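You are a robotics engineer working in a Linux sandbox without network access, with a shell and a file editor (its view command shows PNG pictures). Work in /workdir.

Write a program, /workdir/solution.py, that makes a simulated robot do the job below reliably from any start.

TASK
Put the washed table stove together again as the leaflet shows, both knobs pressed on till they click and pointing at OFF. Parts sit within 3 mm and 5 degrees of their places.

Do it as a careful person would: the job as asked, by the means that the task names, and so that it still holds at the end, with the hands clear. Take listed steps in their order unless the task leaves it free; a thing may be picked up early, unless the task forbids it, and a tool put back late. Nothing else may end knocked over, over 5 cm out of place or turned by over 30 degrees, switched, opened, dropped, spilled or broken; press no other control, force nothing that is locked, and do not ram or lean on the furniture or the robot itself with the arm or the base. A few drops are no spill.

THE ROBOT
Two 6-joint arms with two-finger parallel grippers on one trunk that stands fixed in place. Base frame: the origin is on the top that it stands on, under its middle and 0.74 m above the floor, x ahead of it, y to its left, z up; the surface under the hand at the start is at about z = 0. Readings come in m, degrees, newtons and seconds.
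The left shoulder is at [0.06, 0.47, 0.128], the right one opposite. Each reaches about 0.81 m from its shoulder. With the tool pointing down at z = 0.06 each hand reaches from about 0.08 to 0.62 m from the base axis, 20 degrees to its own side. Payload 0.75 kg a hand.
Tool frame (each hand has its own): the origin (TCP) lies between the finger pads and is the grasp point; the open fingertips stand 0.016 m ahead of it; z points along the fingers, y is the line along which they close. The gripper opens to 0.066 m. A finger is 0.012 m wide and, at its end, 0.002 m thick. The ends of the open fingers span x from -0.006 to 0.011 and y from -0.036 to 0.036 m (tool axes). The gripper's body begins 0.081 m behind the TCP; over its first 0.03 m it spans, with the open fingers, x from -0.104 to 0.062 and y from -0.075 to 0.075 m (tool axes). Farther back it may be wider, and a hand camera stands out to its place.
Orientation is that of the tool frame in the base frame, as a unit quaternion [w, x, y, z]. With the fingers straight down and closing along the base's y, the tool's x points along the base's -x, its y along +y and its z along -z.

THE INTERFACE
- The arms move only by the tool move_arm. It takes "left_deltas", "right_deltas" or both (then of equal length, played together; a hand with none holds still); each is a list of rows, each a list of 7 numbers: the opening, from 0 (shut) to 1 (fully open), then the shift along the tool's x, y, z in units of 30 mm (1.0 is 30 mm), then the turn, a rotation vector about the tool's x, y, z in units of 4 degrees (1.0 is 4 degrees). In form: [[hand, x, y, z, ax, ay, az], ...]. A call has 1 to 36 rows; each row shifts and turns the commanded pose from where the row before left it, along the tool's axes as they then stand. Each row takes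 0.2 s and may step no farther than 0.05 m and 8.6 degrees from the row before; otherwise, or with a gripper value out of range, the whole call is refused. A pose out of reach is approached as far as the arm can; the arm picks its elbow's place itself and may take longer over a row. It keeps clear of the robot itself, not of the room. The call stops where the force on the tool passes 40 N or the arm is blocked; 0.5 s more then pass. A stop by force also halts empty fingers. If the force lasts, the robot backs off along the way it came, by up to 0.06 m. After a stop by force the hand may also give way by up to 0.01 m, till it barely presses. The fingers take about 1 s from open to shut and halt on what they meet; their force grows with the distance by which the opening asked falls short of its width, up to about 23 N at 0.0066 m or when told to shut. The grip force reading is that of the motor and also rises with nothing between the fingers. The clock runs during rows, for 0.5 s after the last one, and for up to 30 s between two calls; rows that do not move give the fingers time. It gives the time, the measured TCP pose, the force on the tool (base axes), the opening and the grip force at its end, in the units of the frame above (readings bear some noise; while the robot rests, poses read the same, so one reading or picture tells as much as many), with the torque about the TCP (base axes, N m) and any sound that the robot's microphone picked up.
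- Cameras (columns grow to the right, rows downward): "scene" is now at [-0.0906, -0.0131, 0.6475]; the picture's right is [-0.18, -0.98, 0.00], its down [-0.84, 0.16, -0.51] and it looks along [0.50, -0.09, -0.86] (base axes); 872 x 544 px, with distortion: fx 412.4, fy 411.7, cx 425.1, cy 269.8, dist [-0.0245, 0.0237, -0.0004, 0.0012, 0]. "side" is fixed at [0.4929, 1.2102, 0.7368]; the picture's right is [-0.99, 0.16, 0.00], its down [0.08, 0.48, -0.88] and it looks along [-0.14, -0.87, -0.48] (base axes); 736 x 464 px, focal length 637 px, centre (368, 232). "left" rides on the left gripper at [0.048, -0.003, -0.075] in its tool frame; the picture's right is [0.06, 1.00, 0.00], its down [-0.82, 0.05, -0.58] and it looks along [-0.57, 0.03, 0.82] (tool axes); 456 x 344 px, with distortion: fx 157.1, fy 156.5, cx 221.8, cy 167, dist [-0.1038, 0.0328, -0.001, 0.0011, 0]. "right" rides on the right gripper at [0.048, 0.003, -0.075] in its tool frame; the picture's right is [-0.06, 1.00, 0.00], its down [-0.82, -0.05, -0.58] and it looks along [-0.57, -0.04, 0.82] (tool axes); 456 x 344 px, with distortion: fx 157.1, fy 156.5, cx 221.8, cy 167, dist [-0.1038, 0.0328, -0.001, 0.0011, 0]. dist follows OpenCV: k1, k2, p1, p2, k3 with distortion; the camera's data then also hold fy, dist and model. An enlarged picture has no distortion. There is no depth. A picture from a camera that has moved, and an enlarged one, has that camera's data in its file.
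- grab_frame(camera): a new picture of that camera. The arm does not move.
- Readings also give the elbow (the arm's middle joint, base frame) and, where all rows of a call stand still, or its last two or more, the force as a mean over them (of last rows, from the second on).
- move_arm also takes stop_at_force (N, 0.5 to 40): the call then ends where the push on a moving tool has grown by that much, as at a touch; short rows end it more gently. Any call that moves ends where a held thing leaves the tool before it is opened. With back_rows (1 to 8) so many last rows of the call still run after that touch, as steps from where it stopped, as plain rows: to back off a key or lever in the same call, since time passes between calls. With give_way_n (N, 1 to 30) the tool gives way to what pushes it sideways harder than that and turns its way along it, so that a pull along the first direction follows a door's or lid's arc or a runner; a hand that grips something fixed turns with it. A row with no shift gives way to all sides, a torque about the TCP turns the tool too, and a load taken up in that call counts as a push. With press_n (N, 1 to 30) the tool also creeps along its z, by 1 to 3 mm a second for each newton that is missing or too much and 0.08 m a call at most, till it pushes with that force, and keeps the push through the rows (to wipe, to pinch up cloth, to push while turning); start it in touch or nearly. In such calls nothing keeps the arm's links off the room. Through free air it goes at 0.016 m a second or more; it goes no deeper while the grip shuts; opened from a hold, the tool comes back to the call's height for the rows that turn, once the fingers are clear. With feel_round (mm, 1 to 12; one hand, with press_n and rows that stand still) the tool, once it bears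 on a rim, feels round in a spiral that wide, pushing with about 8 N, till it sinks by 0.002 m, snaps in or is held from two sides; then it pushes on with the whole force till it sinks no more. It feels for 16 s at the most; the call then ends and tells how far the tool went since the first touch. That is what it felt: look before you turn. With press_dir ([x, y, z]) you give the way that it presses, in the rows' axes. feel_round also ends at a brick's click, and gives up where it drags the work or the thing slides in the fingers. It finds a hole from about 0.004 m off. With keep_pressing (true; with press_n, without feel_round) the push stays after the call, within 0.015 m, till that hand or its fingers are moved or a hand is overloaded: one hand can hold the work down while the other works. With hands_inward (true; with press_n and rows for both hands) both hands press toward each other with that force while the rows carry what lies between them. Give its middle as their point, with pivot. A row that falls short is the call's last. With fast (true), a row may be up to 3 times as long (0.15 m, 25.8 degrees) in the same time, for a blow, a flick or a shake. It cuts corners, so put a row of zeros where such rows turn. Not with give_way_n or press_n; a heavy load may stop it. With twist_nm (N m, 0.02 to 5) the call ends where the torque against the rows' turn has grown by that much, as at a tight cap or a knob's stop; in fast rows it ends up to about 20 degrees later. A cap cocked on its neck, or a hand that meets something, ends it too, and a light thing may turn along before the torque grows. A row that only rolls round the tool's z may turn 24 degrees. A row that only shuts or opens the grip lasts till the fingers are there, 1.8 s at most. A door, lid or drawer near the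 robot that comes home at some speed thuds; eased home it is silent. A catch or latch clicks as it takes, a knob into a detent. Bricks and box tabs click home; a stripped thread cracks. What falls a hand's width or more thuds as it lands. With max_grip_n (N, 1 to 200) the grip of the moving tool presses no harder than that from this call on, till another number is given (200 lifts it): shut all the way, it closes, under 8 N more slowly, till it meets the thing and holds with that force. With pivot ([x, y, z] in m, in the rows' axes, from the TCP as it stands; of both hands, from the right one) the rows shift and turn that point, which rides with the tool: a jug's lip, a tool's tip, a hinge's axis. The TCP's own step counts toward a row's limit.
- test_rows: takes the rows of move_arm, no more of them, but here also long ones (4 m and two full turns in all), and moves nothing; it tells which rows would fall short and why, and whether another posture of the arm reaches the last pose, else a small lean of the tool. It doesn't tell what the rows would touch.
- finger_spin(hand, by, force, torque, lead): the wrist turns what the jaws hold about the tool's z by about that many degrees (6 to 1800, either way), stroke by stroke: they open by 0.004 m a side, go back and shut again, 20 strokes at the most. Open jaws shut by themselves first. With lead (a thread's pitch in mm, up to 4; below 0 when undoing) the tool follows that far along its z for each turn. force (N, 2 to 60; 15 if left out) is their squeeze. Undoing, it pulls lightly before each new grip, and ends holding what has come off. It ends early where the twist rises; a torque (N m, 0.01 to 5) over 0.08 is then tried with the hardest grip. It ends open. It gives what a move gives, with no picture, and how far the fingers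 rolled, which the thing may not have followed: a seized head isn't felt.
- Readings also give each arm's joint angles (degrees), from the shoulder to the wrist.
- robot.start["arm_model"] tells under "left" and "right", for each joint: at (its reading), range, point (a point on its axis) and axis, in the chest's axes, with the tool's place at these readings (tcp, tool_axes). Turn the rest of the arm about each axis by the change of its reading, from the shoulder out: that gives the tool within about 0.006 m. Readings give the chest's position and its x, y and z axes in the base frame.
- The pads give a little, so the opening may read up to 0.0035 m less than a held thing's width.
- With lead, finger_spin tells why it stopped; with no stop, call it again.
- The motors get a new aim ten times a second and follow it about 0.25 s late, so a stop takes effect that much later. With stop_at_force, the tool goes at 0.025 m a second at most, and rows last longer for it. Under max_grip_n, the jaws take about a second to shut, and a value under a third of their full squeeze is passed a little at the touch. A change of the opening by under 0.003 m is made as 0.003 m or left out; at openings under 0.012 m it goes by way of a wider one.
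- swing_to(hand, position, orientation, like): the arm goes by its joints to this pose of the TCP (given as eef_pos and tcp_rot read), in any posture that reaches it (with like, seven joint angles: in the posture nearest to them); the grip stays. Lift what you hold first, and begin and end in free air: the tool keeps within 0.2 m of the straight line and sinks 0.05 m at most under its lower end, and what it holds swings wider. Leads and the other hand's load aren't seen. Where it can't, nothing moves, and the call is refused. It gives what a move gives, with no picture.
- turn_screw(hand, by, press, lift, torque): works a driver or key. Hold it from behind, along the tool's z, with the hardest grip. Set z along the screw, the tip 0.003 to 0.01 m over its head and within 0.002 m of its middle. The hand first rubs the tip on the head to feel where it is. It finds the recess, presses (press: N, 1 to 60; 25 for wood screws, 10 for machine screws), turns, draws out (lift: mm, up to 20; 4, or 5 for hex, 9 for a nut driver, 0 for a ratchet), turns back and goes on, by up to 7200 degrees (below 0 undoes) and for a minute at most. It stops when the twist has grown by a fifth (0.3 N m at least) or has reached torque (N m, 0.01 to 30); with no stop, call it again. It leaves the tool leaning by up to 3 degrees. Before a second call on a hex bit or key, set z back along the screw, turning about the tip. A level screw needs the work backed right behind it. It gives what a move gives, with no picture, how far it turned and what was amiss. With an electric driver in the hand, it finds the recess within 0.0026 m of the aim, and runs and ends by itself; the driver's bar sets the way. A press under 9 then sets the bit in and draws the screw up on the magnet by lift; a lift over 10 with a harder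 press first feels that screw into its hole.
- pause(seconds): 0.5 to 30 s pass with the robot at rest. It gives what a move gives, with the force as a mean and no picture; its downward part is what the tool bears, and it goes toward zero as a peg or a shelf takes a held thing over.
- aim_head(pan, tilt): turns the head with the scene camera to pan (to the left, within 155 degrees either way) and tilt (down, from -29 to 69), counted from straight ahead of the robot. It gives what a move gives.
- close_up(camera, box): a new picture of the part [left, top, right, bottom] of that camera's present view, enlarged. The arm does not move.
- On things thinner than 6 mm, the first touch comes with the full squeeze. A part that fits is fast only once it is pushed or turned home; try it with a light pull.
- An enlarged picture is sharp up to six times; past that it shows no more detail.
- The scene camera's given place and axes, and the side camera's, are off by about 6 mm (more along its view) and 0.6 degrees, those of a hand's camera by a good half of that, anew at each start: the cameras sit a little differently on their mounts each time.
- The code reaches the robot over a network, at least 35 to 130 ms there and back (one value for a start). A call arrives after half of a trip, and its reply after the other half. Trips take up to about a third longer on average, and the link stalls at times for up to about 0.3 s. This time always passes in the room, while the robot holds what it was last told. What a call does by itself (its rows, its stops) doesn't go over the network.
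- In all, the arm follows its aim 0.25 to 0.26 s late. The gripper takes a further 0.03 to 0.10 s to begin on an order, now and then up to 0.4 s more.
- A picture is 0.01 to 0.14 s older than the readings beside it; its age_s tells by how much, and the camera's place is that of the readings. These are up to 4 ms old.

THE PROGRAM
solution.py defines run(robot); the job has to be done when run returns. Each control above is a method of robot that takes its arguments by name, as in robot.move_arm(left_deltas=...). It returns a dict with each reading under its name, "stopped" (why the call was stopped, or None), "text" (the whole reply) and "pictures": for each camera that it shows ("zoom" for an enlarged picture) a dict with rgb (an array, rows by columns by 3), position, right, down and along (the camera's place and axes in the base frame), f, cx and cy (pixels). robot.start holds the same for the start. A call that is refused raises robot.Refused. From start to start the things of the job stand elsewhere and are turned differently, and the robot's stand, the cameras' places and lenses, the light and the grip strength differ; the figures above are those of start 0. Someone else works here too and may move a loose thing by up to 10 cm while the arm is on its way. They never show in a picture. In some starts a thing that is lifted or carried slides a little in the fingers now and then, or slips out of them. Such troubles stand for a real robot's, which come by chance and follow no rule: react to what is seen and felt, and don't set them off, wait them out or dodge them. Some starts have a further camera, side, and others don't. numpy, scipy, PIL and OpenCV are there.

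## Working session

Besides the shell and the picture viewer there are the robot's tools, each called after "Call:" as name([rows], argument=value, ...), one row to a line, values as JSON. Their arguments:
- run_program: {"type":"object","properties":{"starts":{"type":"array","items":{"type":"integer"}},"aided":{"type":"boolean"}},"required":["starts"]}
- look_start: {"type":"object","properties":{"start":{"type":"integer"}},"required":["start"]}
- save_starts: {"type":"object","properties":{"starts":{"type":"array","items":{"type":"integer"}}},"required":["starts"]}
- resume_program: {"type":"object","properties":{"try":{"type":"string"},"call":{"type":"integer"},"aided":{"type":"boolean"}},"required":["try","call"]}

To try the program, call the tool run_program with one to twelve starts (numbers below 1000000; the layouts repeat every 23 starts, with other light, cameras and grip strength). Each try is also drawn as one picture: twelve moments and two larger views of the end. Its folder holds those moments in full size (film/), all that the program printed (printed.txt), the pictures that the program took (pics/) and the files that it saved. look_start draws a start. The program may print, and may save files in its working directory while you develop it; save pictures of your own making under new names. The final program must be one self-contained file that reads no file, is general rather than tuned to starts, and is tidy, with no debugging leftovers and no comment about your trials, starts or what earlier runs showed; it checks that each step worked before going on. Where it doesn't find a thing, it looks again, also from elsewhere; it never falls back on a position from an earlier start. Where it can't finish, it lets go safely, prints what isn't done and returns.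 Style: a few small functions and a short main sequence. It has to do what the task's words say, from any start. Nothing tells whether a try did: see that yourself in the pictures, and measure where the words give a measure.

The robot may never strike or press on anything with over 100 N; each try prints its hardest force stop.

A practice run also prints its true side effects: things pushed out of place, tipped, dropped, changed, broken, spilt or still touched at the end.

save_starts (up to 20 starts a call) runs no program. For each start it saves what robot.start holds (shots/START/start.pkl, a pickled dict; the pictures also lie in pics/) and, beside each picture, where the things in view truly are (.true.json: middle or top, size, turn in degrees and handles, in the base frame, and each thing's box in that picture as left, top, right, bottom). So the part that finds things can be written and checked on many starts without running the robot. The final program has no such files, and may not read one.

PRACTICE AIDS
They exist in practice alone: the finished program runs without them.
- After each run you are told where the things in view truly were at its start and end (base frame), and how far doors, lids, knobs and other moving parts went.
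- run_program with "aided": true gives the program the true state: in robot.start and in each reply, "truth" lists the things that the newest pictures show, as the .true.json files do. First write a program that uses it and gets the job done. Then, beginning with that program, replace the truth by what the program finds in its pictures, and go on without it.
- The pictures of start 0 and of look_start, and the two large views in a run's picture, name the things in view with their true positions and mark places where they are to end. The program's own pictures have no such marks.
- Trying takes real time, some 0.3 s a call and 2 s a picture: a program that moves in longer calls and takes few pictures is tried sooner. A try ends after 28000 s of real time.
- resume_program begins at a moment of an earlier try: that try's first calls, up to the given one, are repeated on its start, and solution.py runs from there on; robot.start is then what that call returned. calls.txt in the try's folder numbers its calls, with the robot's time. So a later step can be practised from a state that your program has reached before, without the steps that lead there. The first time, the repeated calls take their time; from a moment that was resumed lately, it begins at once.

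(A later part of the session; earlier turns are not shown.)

Call:
run_program(starts=[124,125,126,127,128,129,130,131,132,133,134,137], aided=true)

```text
start 124: the program ran to its end; ended at 1096 s after 669 calls; force stops 0; side effects: none; picture: runs/026_start124/film.png
truly, at the start (base frame, m): table stove middle [0.308, -0.04, 0.04], turned -90.0 degrees; drip dish middle [0.215, 0.282, 0.007], turned -125.0 degrees; large burner crown middle [0.043, 0.247, 0.011], turned 107.0 degrees; large flame cap middle [0.479, 0.45, 0.005], turned 66.0 degrees; pan stand middle [0.403, 0.257, 0.025], turned 77.0 degrees; knob bezel middle [0.064, 0.336, 0.004], turned -152.0 degrees; drip dish middle [0.04, -0.281, 0.007], turned 33.0 degrees; small burner crown middle [0.255, -0.386, 0.011], turned 131.0 degrees; small flame cap middle [0.558, -0.415, 0.005], turned 93.0 degrees; pan stand middle [0.383, -0.348, 0.025], turned -93.0 degrees; knob bezel middle [0.443, -0.506, 0.004], turned -8.0 degrees; stove knob middle [0.611, 0.253, 0.014], turned -49.0 degrees; stove knob middle [0.35, -0.573, 0.014], turned 3.0 degrees; leaflet middle [0.598, -0.105, 0.133], turned -86.0 degrees
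truly, at the end (base frame, m): table stove middle [0.308, -0.04, 0.04], turned -90.0 degrees; drip dish middle [0.338, 0.052, 0.067], turned -38.0 degrees; large burner crown middle [0.336, 0.053, 0.081], turned 140.0 degrees; large flame cap middle [0.336, 0.054, 0.092], turned 128.0 degrees; pan stand middle [0.338, 0.052, 0.085], turned 0.0 degrees; knob bezel middle [0.209, 0.053, 0.064], turned 178.0 degrees; drip dish middle [0.337, -0.132, 0.067], turned 88.0 degrees; small burner crown middle [0.338, -0.133, 0.081], turned 161.0 degrees; small flame cap middle [0.338, -0.133, 0.092], turned -145.0 degrees; pan stand middle [0.337, -0.133, 0.085], turned 0.0 degrees; knob bezel middle [0.21, -0.133, 0.064], turned 76.0 degrees; stove knob middle [0.209, 0.053, 0.083], turned -90.0 degrees; stove knob middle [0.209, -0.133, 0.083], turned -90.0 degrees; lamp lens middle [0.419, 0.555, 0.038], turned -90.0 degrees; thumb nut middle [0.249, 0.515, 0.009], turned -90.0 degrees; thumb nut middle [0.189, 0.515, 0.009], turned -90.0 degrees

start 125: the program ran to its end; ended at 1196 s after 726 calls; force stops 0; side effects: none; picture: runs/026_start125/film.png
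truly, at the start (base frame, m): table stove middle [0.37, -0.094, 0.04], turned -86.0 degrees; drip dish middle [0.153, 0.261, 0.007], turned -130.0 degrees; large burner crown middle [0.08, 0.129, 0.011], turned -66.0 degrees; large flame cap middle [0.399, 0.348, 0.005], turned 5.0 degrees; pan stand middle [0.394, 0.218, 0.025], turned -82.0 degrees; knob bezel middle [0.308, 0.382, 0.004], turned -129.0 degrees; drip dish middle [0.232, -0.384, 0.007], turned -103.0 degrees; small burner crown middle [0.126, -0.105, 0.011], turned 79.0 degrees; small flame cap middle [0.186, -0.493, 0.005], turned 83.0 degrees; pan stand middle [0.444, -0.406, 0.025], turned 175.0 degrees; knob bezel middle [0.421, -0.603, 0.004], turned -89.0 degrees; stove knob middle [0.547, 0.238, 0.014], turned 159.0 degrees; stove knob middle [0.562, -0.572, 0.014], turned -159.0 degrees; lamp lens middle [0.469, 0.505, 0.038], turned -90.0 degrees; thumb nut middle [0.299, 0.465, 0.009], turned -90.0 degrees; thumb nut middle [0.239, 0.465, 0.009], turned -90.0 degrees
truly, at the end (base frame, m): table stove middle [0.37, -0.094, 0.04], turned -86.0 degrees; drip dish middle [0.392, 0.001, 0.067], turned 144.0 degrees; large burner crown middle [0.392, 0.001, 0.081], turned -31.0 degrees; large flame cap middle [0.393, 0.001, 0.092], turned -35.0 degrees; pan stand middle [0.391, 0.001, 0.085], turned -175.0 degrees; knob bezel middle [0.264, -0.009, 0.064], turned 161.0 degrees; drip dish middle [0.407, -0.184, 0.067], turned -103.0 degrees; small burner crown middle [0.406, -0.185, 0.081], turned 38.0 degrees; small flame cap middle [0.405, -0.184, 0.092], turned 96.0 degrees; pan stand middle [0.406, -0.184, 0.085], turned -176.0 degrees; knob bezel middle [0.279, -0.194, 0.064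], turned -85.0 degrees; stove knob middle [0.264, -0.009, 0.083], turned -85.0 degrees; stove knob middle [0.278, -0.194, 0.083], turned -86.0 degrees; thumb nut middle [0.299, 0.465, 0.009], turned -90.0 degrees; thumb nut middle [0.239, 0.465, 0.009], turned -90.0 degrees; lamp lens middle [0.469, 0.505, 0.038], turned -90.0 degrees

start 126: the program ran to its end; ended at 1312 s after 764 calls; force stops 0; side effects: none; picture: runs/026_start126/film.png
truly, at the start (base frame, m): table stove middle [0.297, -0.117, 0.04], turned 175.0 degrees; drip dish middle [0.075, 0.122, 0.007], turned -83.0 degrees; large burner crown middle [0.306, 0.356, 0.011], turned 153.0 degrees; large flame cap middle [0.401, 0.334, 0.005], turned 144.0 degrees; pan stand middle [0.436, 0.193, 0.025], turned 176.0 degrees; knob bezel middle [0.251, 0.175, 0.004], turned 76.0 degrees; drip dish middle [0.215, -0.458, 0.007], turned -15.0 degrees; small burner crown middle [0.352, -0.577, 0.011], turned -59.0 degrees; small flame cap middle [0.527, -0.321, 0.005], turned 61.0 degrees; pan stand middle [0.387, -0.398, 0.025], turned -108.0 degrees; knob bezel middle [0.241, -0.57, 0.004], turned 178.0 degrees; stove knob middle [0.617, 0.217, 0.014], turned -31.0 degrees; stove knob middle [0.544, -0.462, 0.014], turned 151.0 degrees; lamp lens middle [0.469, 0.505, 0.038], turned -90.0 degrees; thumb nut middle [0.299, 0.465, 0.009], turned -90.0 degrees; thumb nut middle [0.239, 0.465, 0.009], turned -90.0 degrees
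truly, at the end (base frame, m): table stove middle [0.297, -0.117, 0.04], turned 175.0 degrees; drip dish middle [0.201, -0.138, 0.067], turned 1.0 degrees; large burner crown middle [0.387, -0.154, 0.081], turned 57.0 degrees; large flame cap middle [0.387, -0.154, 0.092], turned -35.0 degrees; pan stand middle [0.201, -0.137, 0.085], turned 85.0 degrees; knob bezel middle [0.213, -0.01, 0.064], turned 56.0 degrees; drip dish middle [0.386, -0.155, 0.067], turned 58.0 degrees; small burner crown middle [0.202, -0.136, 0.081], turned -4.0 degrees; small flame cap middle [0.202, -0.136, 0.092], turned 56.0 degrees; pan stand middle [0.387, -0.154, 0.085], turned -5.0 degrees; knob bezel middle [0.399, -0.028, 0.064], turned 112.0 degrees; stove knob middle [0.213, -0.01, 0.083], turned 175.0 degrees; stove knob middle [0.399, -0.027, 0.083], turned 175.0 degrees; thumb nut middle [0.299, 0.465, 0.009], turned -90.0 degrees; thumb nut middle [0.239, 0.465, 0.009], turned -90.0 degrees; lamp lens middle [0.469, 0.505, 0.038], turned -90.0 degrees

start 127: the program ran to its end; ended at 1240 s after 740 calls; force stops 0; side effects: none; picture: runs/026_start127/film.png
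truly, at the start (base frame, m): table stove middle [0.297, -0.045, 0.04], turned 175.0 degrees; drip dish middle [0.253, 0.238, 0.007], turned -104.0 degrees; large burner crown middle [0.204, 0.421, 0.011], turned 136.0 degrees; large flame cap middle [0.548, 0.379, 0.005], turned 62.0 degrees; pan stand middle [0.446, 0.221, 0.025], turned 98.0 degrees; knob bezel middle [0.491, 0.463, 0.004], turned -180.0 degrees; drip dish middle [0.225, -0.347, 0.007], turned -87.0 degrees; small burner crown middle [0.299, -0.47, 0.011], turned 3.0 degrees; small flame cap middle [0.108, -0.319, 0.005], turned 30.0 degrees; pan stand middle [0.435, -0.379, 0.025], turned -79.0 degrees; knob bezel middle [0.611, -0.29, 0.004], turned -28.0 degrees; stove knob middle [0.327, 0.378, 0.014], turned -89.0 degrees; stove knob middle [0.419, -0.501, 0.014], turned 127.0 degrees; lamp lens middle [0.469, 0.555, 0.038], turned -90.0 degrees; thumb nut middle [0.299, 0.515, 0.009], turned -90.0 degrees; thumb nut middle [0.239, 0.515, 0.009], turned -90.0 degrees
truly, at the end (base frame, m): table stove middle [0.297, -0.045, 0.04], turned 175.0 degrees; drip dish middle [0.387, -0.083, 0.067], turned -24.0 degrees; large burner crown middle [0.388, -0.083, 0.081], turned -76.0 degrees; large flame cap middle [0.389, -0.082, 0.092], turned 16.0 degrees; pan stand middle [0.203, -0.067, 0.085], turned -5.0 degrees; knob bezel middle [0.4, 0.044, 0.064], turned -170.0 degrees; drip dish middle [0.203, -0.065, 0.067], turned -30.0 degrees; small burner crown middle [0.202, -0.065, 0.081], turned 73.0 degrees; small flame cap middle [0.202, -0.064, 0.092], turned -43.0 degrees; pan stand middle [0.387, -0.083, 0.085], turned -5.0 degrees; knob bezel middle [0.214, 0.061, 0.064], turned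 26.0 degrees; stove knob middle [0.399, 0.045, 0.083], turned 176.0 degrees; stove knob middle [0.214, 0.062, 0.083], turned 175.0 degrees; thumb nut middle [0.299, 0.515, 0.009], turned -90.0 degrees; thumb nut middle [0.239, 0.515, 0.009], turned -90.0 degrees; lamp lens middle [0.469, 0.555, 0.038], turned -90.0 degrees

start 128: the program ran to its end; ended at 1179 s after 715 calls; force stops 0; side effects: none; picture: runs/026_start128/film.png
truly, at the start (base frame, m): table stove middle [0.34, -0.045, 0.04], turned -88.0 degrees; drip dish middle [0.263, 0.233, 0.007], turned 92.0 degrees; large burner crown middle [0.306, 0.415, 0.011], turned 148.0 degrees; large flame cap middle [0.491, 0.431, 0.005], turned 31.0 degrees; pan stand middle [0.419, 0.239, 0.025], turned -90.0 degrees; knob bezel middle [0.082, 0.301, 0.004], turned 15.0 degrees; drip dish middle [0.176, -0.326, 0.007], turned 82.0 degrees; small burner crown middle [0.325, -0.374, 0.011], turned 178.0 degrees; small flame cap middle [0.214, -0.516, 0.005], turned 171.0 degrees; pan stand middle [0.44, -0.342, 0.025], turned -96.0 degrees; knob bezel middle [0.424, -0.593, 0.004], turned -145.0 degrees; stove knob middle [0.579, 0.313, 0.014], turned 173.0 degrees; stove knob middle [0.576, -0.324, 0.014], turned -20.0 degrees; leaflet middle [0.61, 0.007, 0.133], turned -91.0 degrees
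truly, at the end (base frame, m): table stove middle [0.34, -0.045, 0.04], turned -88.0 degrees; drip dish middle [0.366, 0.048, 0.067], turned 141.0 degrees; large burner crown middle [0.366, 0.049, 0.081], turned 106.0 degrees; large flame cap middle [0.366, 0.049, 0.092], turned -27.0 degrees; pan stand middle [0.367, 0.049, 0.085], turned -178.0 degrees; knob bezel middle [0.238, 0.046, 0.064], turned 47.0 degrees; drip dish middle [0.372, -0.136, 0.067], turned 100.0 degrees; small burner crown middle [0.372, -0.136, 0.081], turned -138.0 degrees; small flame cap middle [0.372, -0.137, 0.092], turned -88.0 degrees; pan stand middle [0.372, -0.136, 0.085], turned -88.0 degrees; knob bezel middle [0.245, -0.14, 0.064], turned -130.0 degrees; stove knob middle [0.238, 0.045, 0.083], turned -89.0 degrees; stove knob middle [0.244, -0.141, 0.083], turned -88.0 degrees; thumb nut middle [0.299, 0.515, 0.009], turned -90.0 degrees; thumb nut middle [0.239, 0.515, 0.009], turned -90.0 degrees; lamp lens middle [0.469, 0.555, 0.038], turned -90.0 degrees

start 129: the program ran to its end; ended at 2399 s after 1400 calls; force stops 5, the hardest at 52 N; side effects: none; picture: runs/026_start129/film.png
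truly, at the start (base frame, m): table stove middle [0.286, -0.171, 0.04], turned 171.0 degrees; drip dish middle [0.248, 0.126, 0.007], turned -125.0 degrees; large burner crown middle [0.353, 0.265, 0.011], turned -96.0 degrees; large flame cap middle [0.484, 0.283, 0.005], turned -99.0 degrees; pan stand middle [0.459, 0.144, 0.025], turned -91.0 degrees; knob bezel middle [0.224, 0.281, 0.004], turned -160.0 degrees; drip dish middle [0.179, -0.614, 0.007], turned -53.0 degrees; small burner crown middle [0.245, -0.446, 0.011], turned -148.0 degrees; small flame cap middle [0.574, -0.488, 0.005], turned -150.0 degrees; pan stand middle [0.375, -0.537, 0.025], turned 102.0 degrees; knob bezel middle [0.413, -0.662, 0.004], turned 86.0 degrees; stove knob middle [0.66, 0.099, 0.014], turned -129.0 degrees; stove knob middle [0.5, -0.71, 0.014], turned -53.0 degrees; lamp lens middle [0.469, 0.405, 0.038], turned -90.0 degrees; fan guard middle [0.304, 0.51, 0.011], turned -90.0 degrees; carbon cartridge middle [0.484, 0.545, 0.02], turned -90.0 degrees
truly, at the end (base frame, m): table stove middle [0.286, -0.171, 0.04], turned 171.0 degrees; drip dish middle [0.19, -0.186, 0.067], turned -13.0 degrees; large burner crown middle [0.373, -0.215, 0.081], turned -180.0 degrees; large flame cap middle [0.372, -0.215, 0.092], turned -46.0 degrees; pan stand middle [0.19, -0.185, 0.085], turned 171.0 degrees; knob bezel middle [0.211, -0.059, 0.064], turned -154.0 degrees; drip dish middle [0.374, -0.215, 0.067], turned 24.0 degrees; small burner crown middle [0.189, -0.184, 0.081], turned -113.0 degrees; small flame cap middle [0.19, -0.184, 0.092], turned -39.0 degrees; pan stand middle [0.374, -0.214, 0.085], turned 171.0 degrees; knob bezel middle [0.394, -0.088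, 0.064], turned 154.0 degrees; stove knob middle [0.394, -0.089, 0.083], turned 172.0 degrees; stove knob middle [0.21, -0.059, 0.083], turned 170.0 degrees; leaflet middle [0.643, -0.175, 0.133], turned -92.0 degrees; thumb nut middle [0.299, 0.365, 0.009], turned -90.0 degrees

start 130: the program ran to its end; ended at 1191 s after 708 calls; force stops 0; side effects: none; picture: runs/026_start130/film.png
truly, at the start (base frame, m): table stove middle [0.302, -0.054, 0.04], turned -90.0 degrees; drip dish middle [0.033, 0.175, 0.007], turned 43.0 degrees; large burner crown middle [0.235, 0.404, 0.011], turned 85.0 degrees; large flame cap middle [0.459, 0.443, 0.005], turned 72.0 degrees; pan stand middle [0.4, 0.232, 0.025], turned -87.0 degrees; knob bezel middle [0.245, 0.192, 0.004], turned -106.0 degrees; drip dish middle [0.179, -0.339, 0.007], turned -120.0 degrees; small burner crown middle [0.254, -0.528, 0.011], turned -162.0 degrees; small flame cap middle [0.379, -0.557, 0.005], turned 142.0 degrees; pan stand middle [0.376, -0.356, 0.025], turned -93.0 degrees; knob bezel middle [0.495, -0.515, 0.004], turned 13.0 degrees; stove knob middle [0.478, 0.349, 0.014], turned -49.0 degrees; stove knob middle [0.624, -0.309, 0.014], turned -48.0 degrees; leaflet middle [0.607, -0.037, 0.133], turned -91.0 degrees
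truly, at the end (base frame, m): table stove middle [0.302, -0.054, 0.04], turned -90.0 degrees; drip dish middle [0.331, 0.038, 0.067], turned 136.0 degrees; large burner crown middle [0.332, 0.039, 0.081], turned 114.0 degrees; large flame cap middle [0.332, 0.038, 0.092], turned 11.0 degrees; pan stand middle [0.332, 0.039, 0.085], turned 180.0 degrees; knob bezel middle [0.204, 0.039, 0.064], turned -76.0 degrees; drip dish middle [0.331, -0.146, 0.067], turned -27.0 degrees; small burner crown middle [0.331, -0.147, 0.081], turned -117.0 degrees; small flame cap middle [0.332, -0.146, 0.092], turned -155.0 degrees; pan stand middle [0.331, -0.146, 0.085], turned 0.0 degrees; knob bezel middle [0.203, -0.146, 0.064], turned 73.0 degrees; stove knob middle [0.203, 0.04, 0.083], turned -90.0 degrees; stove knob middle [0.203, -0.146, 0.083], turned -90.0 degrees; lamp lens middle [0.419, 0.555, 0.038], turned -90.0 degrees; thumb nut middle [0.249, 0.515, 0.009], turned -90.0 degrees; thumb nut middle [0.189, 0.515, 0.009], turned -90.0 degrees

start 131: the program ran to its end; ended at 1611 s after 948 calls; force stops 0; side effects: none; picture: runs/026_start131/film.png
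truly, at the start (base frame, m): table stove middle [0.362, -0.1, 0.04], turned -90.0 degrees; drip dish middle [0.27, 0.192, 0.007], turned -176.0 degrees; large burner crown middle [0.09, 0.306, 0.011], turned 37.0 degrees; large flame cap middle [0.347, 0.337, 0.005], turned 130.0 degrees; pan stand middle [0.43, 0.197, 0.025], turned -88.0 degrees; knob bezel middle [0.629, 0.338, 0.004], turned -167.0 degrees; drip dish middle [0.252, -0.372, 0.007], turned -85.0 degrees; small burner crown middle [0.144, -0.338, 0.011], turned 89.0 degrees; small flame cap middle [0.18, -0.592, 0.005], turned 135.0 degrees; pan stand middle [0.432, -0.408, 0.025], turned -76.0 degrees; knob bezel middle [0.612, -0.41, 0.004], turned 61.0 degrees; stove knob middle [0.476, 0.334, 0.014], turned -76.0 degrees; stove knob middle [0.62, -0.532, 0.014], turned -75.0 degrees; leaflet middle [0.642, -0.05, 0.133], turned -90.0 degrees
truly, at the end (base frame, m): table stove middle [0.362, -0.1, 0.04], turned -90.0 degrees; drip dish middle [0.391, -0.008, 0.067], turned 114.0 degrees; large burner crown middle [0.392, -0.007, 0.081], turned -157.0 degrees; large flame cap middle [0.392, -0.008, 0.092], turned 145.0 degrees; pan stand middle [0.391, -0.008, 0.085], turned 180.0 degrees; knob bezel middle [0.263, -0.007, 0.064], turned 148.0 degrees; drip dish middle [0.391, -0.193, 0.067], turned -67.0 degrees; small burner crown middle [0.391, -0.193, 0.081], turned 74.0 degrees; small flame cap middle [0.39, -0.193, 0.092], turned -168.0 degrees; pan stand middle [0.391, -0.193, 0.085], turned -90.0 degrees; knob bezel middle [0.263, -0.192, 0.064], turned 127.0 degrees; stove knob middle [0.263, -0.007, 0.083], turned -90.0 degrees; stove knob middle [0.263, -0.193, 0.083], turned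 -90.0 degrees; thumb nut middle [0.299, 0.465, 0.009], turned -90.0 degrees; thumb nut middle [0.239, 0.465, 0.009], turned -90.0 degrees; lamp lens middle [0.469, 0.505, 0.038], turned -90.0 degrees

start 132: the program ran to its end; ended at 1192 s after 728 calls; force stops 0; side effects: none; picture: runs/026_start132/film.png
truly, at the start (base frame, m): table stove middle [0.301, -0.047, 0.04], turned -90.0 degrees; drip dish middle [0.237, 0.252, 0.007], turned -89.0 degrees; large burner crown middle [0.393, 0.402, 0.011], turned 11.0 degrees; large flame cap middle [0.192, 0.384, 0.005], turned 117.0 degrees; pan stand middle [0.386, 0.267, 0.025], turned -93.0 degrees; knob bezel middle [0.102, 0.205, 0.004], turned 153.0 degrees; drip dish middle [0.227, -0.326, 0.007], turned -92.0 degrees; small burner crown middle [0.121, -0.315, 0.011], turned -76.0 degrees; small flame cap middle [0.517, -0.488, 0.005], turned -171.0 degrees; pan stand middle [0.392, -0.373, 0.025], turned -89.0 degrees; knob bezel middle [0.324, -0.52, 0.004], turned 151.0 degrees; stove knob middle [0.498, 0.398, 0.014], turned -164.0 degrees; stove knob middle [0.532, -0.332, 0.014], turned -152.0 degrees; leaflet middle [0.587, -0.048, 0.133], turned -87.0 degrees
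truly, at the end (base frame, m): table stove middle [0.301, -0.047, 0.04], turned -90.0 degrees; drip dish middle [0.33, 0.045, 0.067], turned -56.0 degrees; large burner crown middle [0.33, 0.046, 0.081], turned -4.0 degrees; large flame cap middle [0.33, 0.046, 0.092], turned -139.0 degrees; pan stand middle [0.329, 0.045, 0.085], turned 180.0 degrees; knob bezel middle [0.202, 0.045, 0.064], turned 138.0 degrees; drip dish middle [0.331, -0.139, 0.067], turned -64.0 degrees; small burner crown middle [0.33, -0.139, 0.081], turned -124.0 degrees; small flame cap middle [0.331, -0.14, 0.092], turned -125.0 degrees; pan stand middle [0.331, -0.139, 0.085], turned 0.0 degrees; knob bezel middle [0.203, -0.141, 0.064], turned -151.0 degrees; stove knob middle [0.201, 0.045, 0.083], turned -90.0 degrees; stove knob middle [0.202, -0.141, 0.083], turned -90.0 degrees; lamp lens middle [0.419, 0.555, 0.038], turned -90.0 degrees; thumb nut middle [0.249, 0.515, 0.009], turned -90.0 degrees; thumb nut middle [0.189, 0.515, 0.009], turned -90.0 degrees

start 133: the program ran to its end; ended at 1267 s after 752 calls; force stops 0; side effects: none; picture: runs/026_start133/film.png
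truly, at the start (base frame, m): table stove middle [0.385, -0.091, 0.04], turned -88.0 degrees; drip dish middle [0.166, 0.221, 0.007], turned -85.0 degrees; large burner crown middle [0.348, 0.403, 0.011], turned -86.0 degrees; large flame cap middle [0.31, 0.196, 0.005], turned 174.0 degrees; pan stand middle [0.461, 0.189, 0.025], turned 0.0 degrees; knob bezel middle [0.584, 0.357, 0.004], turned -128.0 degrees; drip dish middle [0.118, -0.269, 0.007], turned 133.0 degrees; small burner crown middle [0.386, -0.538, 0.011], turned -61.0 degrees; small flame cap middle [0.633, -0.55, 0.005], turned -124.0 degrees; pan stand middle [0.437, -0.413, 0.025], turned -89.0 degrees; knob bezel middle [0.29, -0.463, 0.004], turned 168.0 degrees; stove knob middle [0.475, 0.321, 0.014], turned 47.0 degrees; stove knob middle [0.632, -0.468, 0.014], turned -133.0 degrees; lamp lens middle [0.469, 0.505, 0.038], turned -90.0 degrees; thumb nut middle [0.299, 0.465, 0.009], turned -90.0 degrees; thumb nut middle [0.239, 0.465, 0.009], turned -90.0 degrees
truly, at the end (base frame, m): table stove middle [0.385, -0.091, 0.04], turned -88.0 degrees; drip dish middle [0.411, 0.002, 0.067], turned 36.0 degrees; large burner crown middle [0.41, 0.002, 0.081], turned -114.0 degrees; large flame cap middle [0.411, 0.002, 0.092], turned 162.0 degrees; pan stand middle [0.41, 0.002, 0.085], turned -88.0 degrees; knob bezel middle [0.283, -0.002, 0.064], turned -172.0 degrees; drip dish middle [0.417, -0.183, 0.067], turned -115.0 degrees; small burner crown middle [0.417, -0.183, 0.081], turned 1.0 degrees; small flame cap middle [0.417, -0.183, 0.092], turned 118.0 degrees; pan stand middle [0.417, -0.183, 0.085], turned -88.0 degrees; knob bezel middle [0.289, -0.186, 0.064], turned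 -162.0 degrees; stove knob middle [0.283, -0.001, 0.083], turned -87.0 degrees; stove knob middle [0.289, -0.187, 0.083], turned -88.0 degrees; thumb nut middle [0.299, 0.465, 0.009], turned -90.0 degrees; thumb nut middle [0.239, 0.465, 0.009], turned -90.0 degrees; lamp lens middle [0.469, 0.505, 0.038], turned -90.0 degrees

start 134: the program ran to its end; ended at 1663 s after 1013 calls; force stops 0; side effects: none; picture: runs/026_start134/film.png
truly, at the start (base frame, m): table stove middle [0.28, 0.047, 0.04], turned 7.0 degrees; drip dish middle [0.257, 0.307, 0.007], turned -66.0 degrees; large burner crown middle [0.313, 0.449, 0.011], turned -51.0 degrees; large flame cap middle [0.448, 0.514, 0.005], turned -107.0 degrees; pan stand middle [0.434, 0.3, 0.025], turned -90.0 degrees; knob bezel middle [0.584, 0.373, 0.004], turned -159.0 degrees; drip dish middle [0.297, -0.226, 0.007], turned 139.0 degrees; small burner crown middle [0.361, -0.366, 0.011], turned -167.0 degrees; small flame cap middle [0.125, -0.344, 0.005], turned 147.0 degrees; pan stand middle [0.522, -0.317, 0.025], turned -4.0 degrees; knob bezel middle [0.209, -0.385, 0.004], turned 57.0 degrees; stove knob middle [0.404, 0.412, 0.014], turned 46.0 degrees; stove knob middle [0.537, -0.449, 0.014], turned -178.0 degrees; leaflet middle [0.645, 0.082, 0.133], turned -94.0 degrees
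truly, at the end (base frame, m): table stove middle [0.28, 0.047, 0.04], turned 7.0 degrees; drip dish middle [0.184, 0.064, 0.067], turned -70.0 degrees; large burner crown middle [0.183, 0.063, 0.081], turned -125.0 degrees; large flame cap middle [0.182, 0.063, 0.092], turned -115.0 degrees; pan stand middle [0.367, 0.088, 0.085], turned -173.0 degrees; knob bezel middle [0.385, -0.039, 0.064], turned 172.0 degrees; drip dish middle [0.368, 0.088, 0.067], turned 47.0 degrees; small burner crown middle [0.368, 0.089, 0.081], turned 112.0 degrees; small flame cap middle [0.369, 0.089, 0.092], turned -171.0 degrees; pan stand middle [0.183, 0.064, 0.085], turned 98.0 degrees; knob bezel middle [0.2, -0.062, 0.064], turned 34.0 degrees; stove knob middle [0.2, -0.063, 0.083], turned 7.0 degrees; stove knob middle [0.385, -0.039, 0.083], turned 7.0 degrees; thumb nut middle [0.299, 0.565, 0.009], turned -90.0 degrees; thumb nut middle [0.239, 0.565, 0.009], turned -90.0 degrees; lamp lens middle [0.469, 0.605, 0.038], turned -90.0 degrees

start 137: the program ran to its end; ended at 1343 s after 739 calls; force stops 0; side effects: none; picture: runs/026_start137/film.png
truly, at the start (base frame, m): table stove middle [0.33, 0.01, 0.04], turned 0.0 degrees; drip dish middle [0.306, 0.252, 0.007], turned 61.0 degrees; large burner crown middle [0.082, 0.209, 0.011], turned 96.0 degrees; large flame cap middle [0.326, 0.481, 0.005], turned 119.0 degrees; pan stand middle [0.524, 0.334, 0.025], turned -9.0 degrees; knob bezel middle [0.326, 0.381, 0.004], turned 33.0 degrees; drip dish middle [0.136, -0.327, 0.007], turned -69.0 degrees; small burner crown middle [0.143, -0.18, 0.011], turned -14.0 degrees; small flame cap middle [0.511, -0.46, 0.005], turned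 -91.0 degrees; pan stand middle [0.38, -0.317, 0.025], turned -54.0 degrees; knob bezel middle [0.536, -0.393, 0.004], turned 86.0 degrees; stove knob middle [0.622, 0.474, 0.014], turned -88.0 degrees; stove knob middle [0.704, -0.376, 0.014], turned 129.0 degrees; leaflet middle [0.652, -0.011, 0.133], turned -85.0 degrees
truly, at the end (base frame, m): table stove middle [0.33, 0.01, 0.04], turned 0.0 degrees; drip dish middle [0.423, 0.038, 0.067], turned 150.0 degrees; large burner crown middle [0.238, 0.04, 0.081], turned 127.0 degrees; large flame cap middle [0.238, 0.041, 0.092], turned 89.0 degrees; pan stand middle [0.424, 0.038, 0.085], turned -90.0 degrees; knob bezel middle [0.236, -0.089, 0.064], turned 1.0 degrees; drip dish middle [0.238, 0.04, 0.067], turned 80.0 degrees; small burner crown middle [0.424, 0.039, 0.081], turned -110.0 degrees; small flame cap middle [0.424, 0.039, 0.092], turned 31.0 degrees; pan stand middle [0.236, 0.04, 0.085], turned 0.0 degrees; knob bezel middle [0.423, -0.089, 0.064], turned 117.0 degrees; stove knob middle [0.422, -0.089, 0.083], turned -1.0 degrees; stove knob middle [0.236, -0.088, 0.083], turned 0.0 degrees; thumb nut middle [0.299, 0.565, 0.009], turned -90.0 degrees; thumb nut middle [0.239, 0.565, 0.009], turned -90.0 degrees; lamp lens middle [0.469, 0.605, 0.038], turned -90.0 degrees
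```

```bash
cd /workdir; cp final_v1.py solution.py; for d in runs/026_start*; do echo "#### $d"; grep -E 'Looking|DONE|TIPPED|skip|Error|missing \[.[a-z]' $d/printed.txt | sed -e 's/cpu.*//; s/burner //; s/flame //g; s/corner.*//' | cut -c1-130; done
```

```text
#### runs/026_start124
Looking again: the large cap is not where it was.
[669] DONE
#### runs/026_start125
[156] TIPPED small cap [ 120.0 -260.0] [([0.095, -0.246, 0.005], 180)]
[430] TIPPED small cap [ 119.0 -240.0] [([0.094, -0.229, 0.005], 0)]
Looking again: the small cap had to be tipped over.
[726] DONE
#### runs/026_start126
[156] TIPPED large cap [ 220.0  279.0] [([0.182, 0.251, 0.005], 180)]
[424] TIPPED large cap [ 220.0  282.0] [([0.202, 0.248, 0.005], 0)]
Looking again: the large cap had to be tipped over.
[764] DONE
#### runs/026_start127
[156] TIPPED small cap [ 120.0 -242.0] [([0.087, -0.232, 0.005], 180)]
[436] TIPPED small cap [ 180.0 -280.0] [([0.192, -0.29, 0.005], 0)]
Looking again: the small cap had to be tipped over.
[740] DONE
#### runs/026_start128
[154] TIPPED small cap [ 281.0 -560.0] [([0.297, -0.54, 0.005], 180)]
[424] TIPPED small cap [ 120.0 -241.0] [([0.101, -0.228, 0.005], 0)]
Looking again: the small cap had to be tipped over.
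[715] DONE
#### runs/026_start129
[140] test skip the fingers do not get down to the large cap
Looking again: the left arm was held up (stopped in row 8 (left hand): the held thing left the tool; the commanded pose is now the
Looking again: the left arm was held up (stopped in row 8 (left hand): the force on the tool passed its limit at 52 N (the reading
Looking again: the left arm was held up (stopped in row 8 (left hand): the force on the tool passed its limit at 51 N (the reading
Looking again: the left arm was held up (stopped in row 8 (left hand): the force on the tool passed its limit at 51 N (the reading
Looking again: the left arm was held up (stopped in row 8 (left hand): the force on the tool passed its limit at 45 N (the reading
Looking again: the left arm was held up (stopped in row 8 (left hand): the force on the tool passed its limit at 43 N (the reading
[981] TIPPED large cap [ 241.0 -541.0] [([0.239, -0.562, 0.005], 0)]
Looking again: the large cap had to be tipped over.
Looking again: no stove knob is in sight and within reach.
    if len(s.log)>1400: raise RuntimeError('dev cap on calls')
RuntimeError: dev cap on calls
#### runs/026_start130
[154] TIPPED small cap [ 119.0 -239.0] [([0.093, -0.226, 0.005], 180)]
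[424] TIPPED small cap [ 118.0 -180.0] [([0.091, -0.177, 0.005], 0)]
Looking again: the small cap had to be tipped over.
[708] DONE
#### runs/026_start131
[158] TIPPED large cap [ 202.0  301.0] [([0.245, 0.317, 0.005], 180)]
[404] TIPPED large cap [ 221.0  280.0] [([0.195, 0.235, 0.005], 0)]
Looking again: the large cap had to be tipped over.
Looking again: the left arm was held up (stopped in row 8 (left hand): the held thing left the tool; the commanded pose is now the
[614] TIPPED large cap [ 220.0  279.0] [([0.194, 0.245, 0.005], 0)]
Looking again: the large cap had to be tipped over.
[948] DONE
#### runs/026_start132
[158] TIPPED large cap [ 119.0  300.0] [([0.087, 0.269, 0.005], 180)]
[404] TIPPED large cap [ 179.0  319.0] [([0.221, 0.338, 0.005], 0)]
Looking again: the large cap had to be tipped over.
[728] DONE
#### runs/026_start133
[154] TIPPED small cap [ 200.0 -200.0] [([0.197, -0.171, 0.005], 180)]
[424] TIPPED small cap [ 120.0 -240.0] [([0.094, -0.232, 0.005], 0)]
Looking again: the small cap had to be tipped over.
[752] DONE
#### runs/026_start134
[156] TIPPED small cap [ 159.0 -240.0] [([0.131, -0.228, 0.005], 180)]
Looking again: the left arm was held up (stopped in row 6 (left hand): the held thing left the tool; the commanded pose is now the
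Looking again: the left arm was held up (stopped in row 6 (left hand): the held thing left the tool; the commanded pose is now the
[644] TIPPED small cap [ 221.0 -181.0] [([0.235, -0.184, 0.005], 0)]
Looking again: the small cap had to be tipped over.
Looking again: the left arm cannot go there.
[1013] DONE
#### runs/026_start137
[154] TIPPED small cap [ 220.0 -180.0] [([0.25, -0.189, 0.005], 180)]
[424] TIPPED small cap [ 139.0 -259.0] [([0.121, -0.248, 0.005], 0)]
Looking again: the small cap had to be tipped over.
[739] DONE
```

```bash
cd /workdir && cmp solution.py final_v1.py && echo same && ls && wc -l src/*.py && cat seg.sh rep.sh
```

```text
same
V.pkl
V2.pkl
__pycache__
a1.py
a10.py
a11.py
a12.py
a13.py
a14.py
a15.py
a16.py
a17.py
a18.py
a19.py
a2.py
a20.py
a21.py
a22.py
a23.py
a24.py
a25.py
a26.py
a27.py
a28.py
a29.py
a3.py
a30.py
a31.py
a32.py
a33.py
a34.py
a35.py
a36.py
a37.py
a38.py
a39.py
a4.py
a40.py
a41.py
a42.py
a43.py
a44.py
a45.py
a46.py
a47.py
a48.py
a49.py
a5.py
a50.py
a51.py
a52.py
a53.py
a54.py
a55.py
a56.py
a57.py
a58.py
a59.py
a6.py
a60.py
a61.py
a62.py
a63.py
a64.py
a65.py
a66.py
a67.py
a68.py
a69.py
a7.py
a70.py
a71.py
a72.py
a73.py
a74.py
a75.py
a76.py
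a77.py
a78.py
a79.py
a8.py
a80.py
a81.py
a9.py
ba.py
ba2.py
ba3.py
build.sh
caps.pkl
chk.py
chk2.py
crowns.pkl
dev.py
ed.py
ev.py
fallen.pkl
final_v1.py
fing.pkl
heads.pkl
kin.py
lib.py
m.py
pics
rec.py
rep.sh
runs
seg.sh
sh.py
sh2.py
shots
solution.py
src
src_old1
src_old2
src_old3
src_old4
src_old5
src_old6
src_old7
start0
t1.py
t10.py
t11.py
t12.py
t13.py
t2.py
t3.py
t4.py
t5.py
t6.py
t7.py
t8.py
t9.py
trace.py
v
vis0.py
  105 src/10_geometry.py
  122 src/20_shapes.py
  136 src/25_things.py
  154 src/30_view.py
  207 src/40_arm.py
  138 src/50_bench.py
  104 src/60_plan.py
  216 src/70_skills.py
  169 src/80_survey.py
   92 src/90_main.py
 1443 total
#!/bin/bash
# seg.sh NNN start from to
grep -v '^$' /workdir/runs/$1_start$2/printed.txt | awk -v a=$3 -v b=$4 '{ if (match($0,/^\[[0-9]+\]/)) n=substr($0,2,RLENGTH-2)+0; if(n>=a && n<=b) print}' | cut -c1-185
#!/bin/bash
# rep.sh NNN : short report of a run
for d in /workdir/runs/$1_start*; do echo "## $(basename $d)"; grep -v '^$' $d/printed.txt | python3 -W ignore -c "
import sys,re
for l in sys.stdin:
    l=l.rstrip()
    m=re.search(r' (hold|rest) .*?\[([^\]]*)\]',l[6:])
    big=False
    if m:
        v=[abs(float(x)) for x in m.group(2).split()]
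        big=max(v[:3])>(2 if m.group(1)=='rest' else 2.5) or max(v[3:])>3
    if big or re.search('Looking|Stopped|FAILED|blocked|Error|END|Traceback|seat None|SURVEY missing \[.[a-z]|together',l) or ('!!' in l and 'snap' not in l): print(l[:190])
"; done
```

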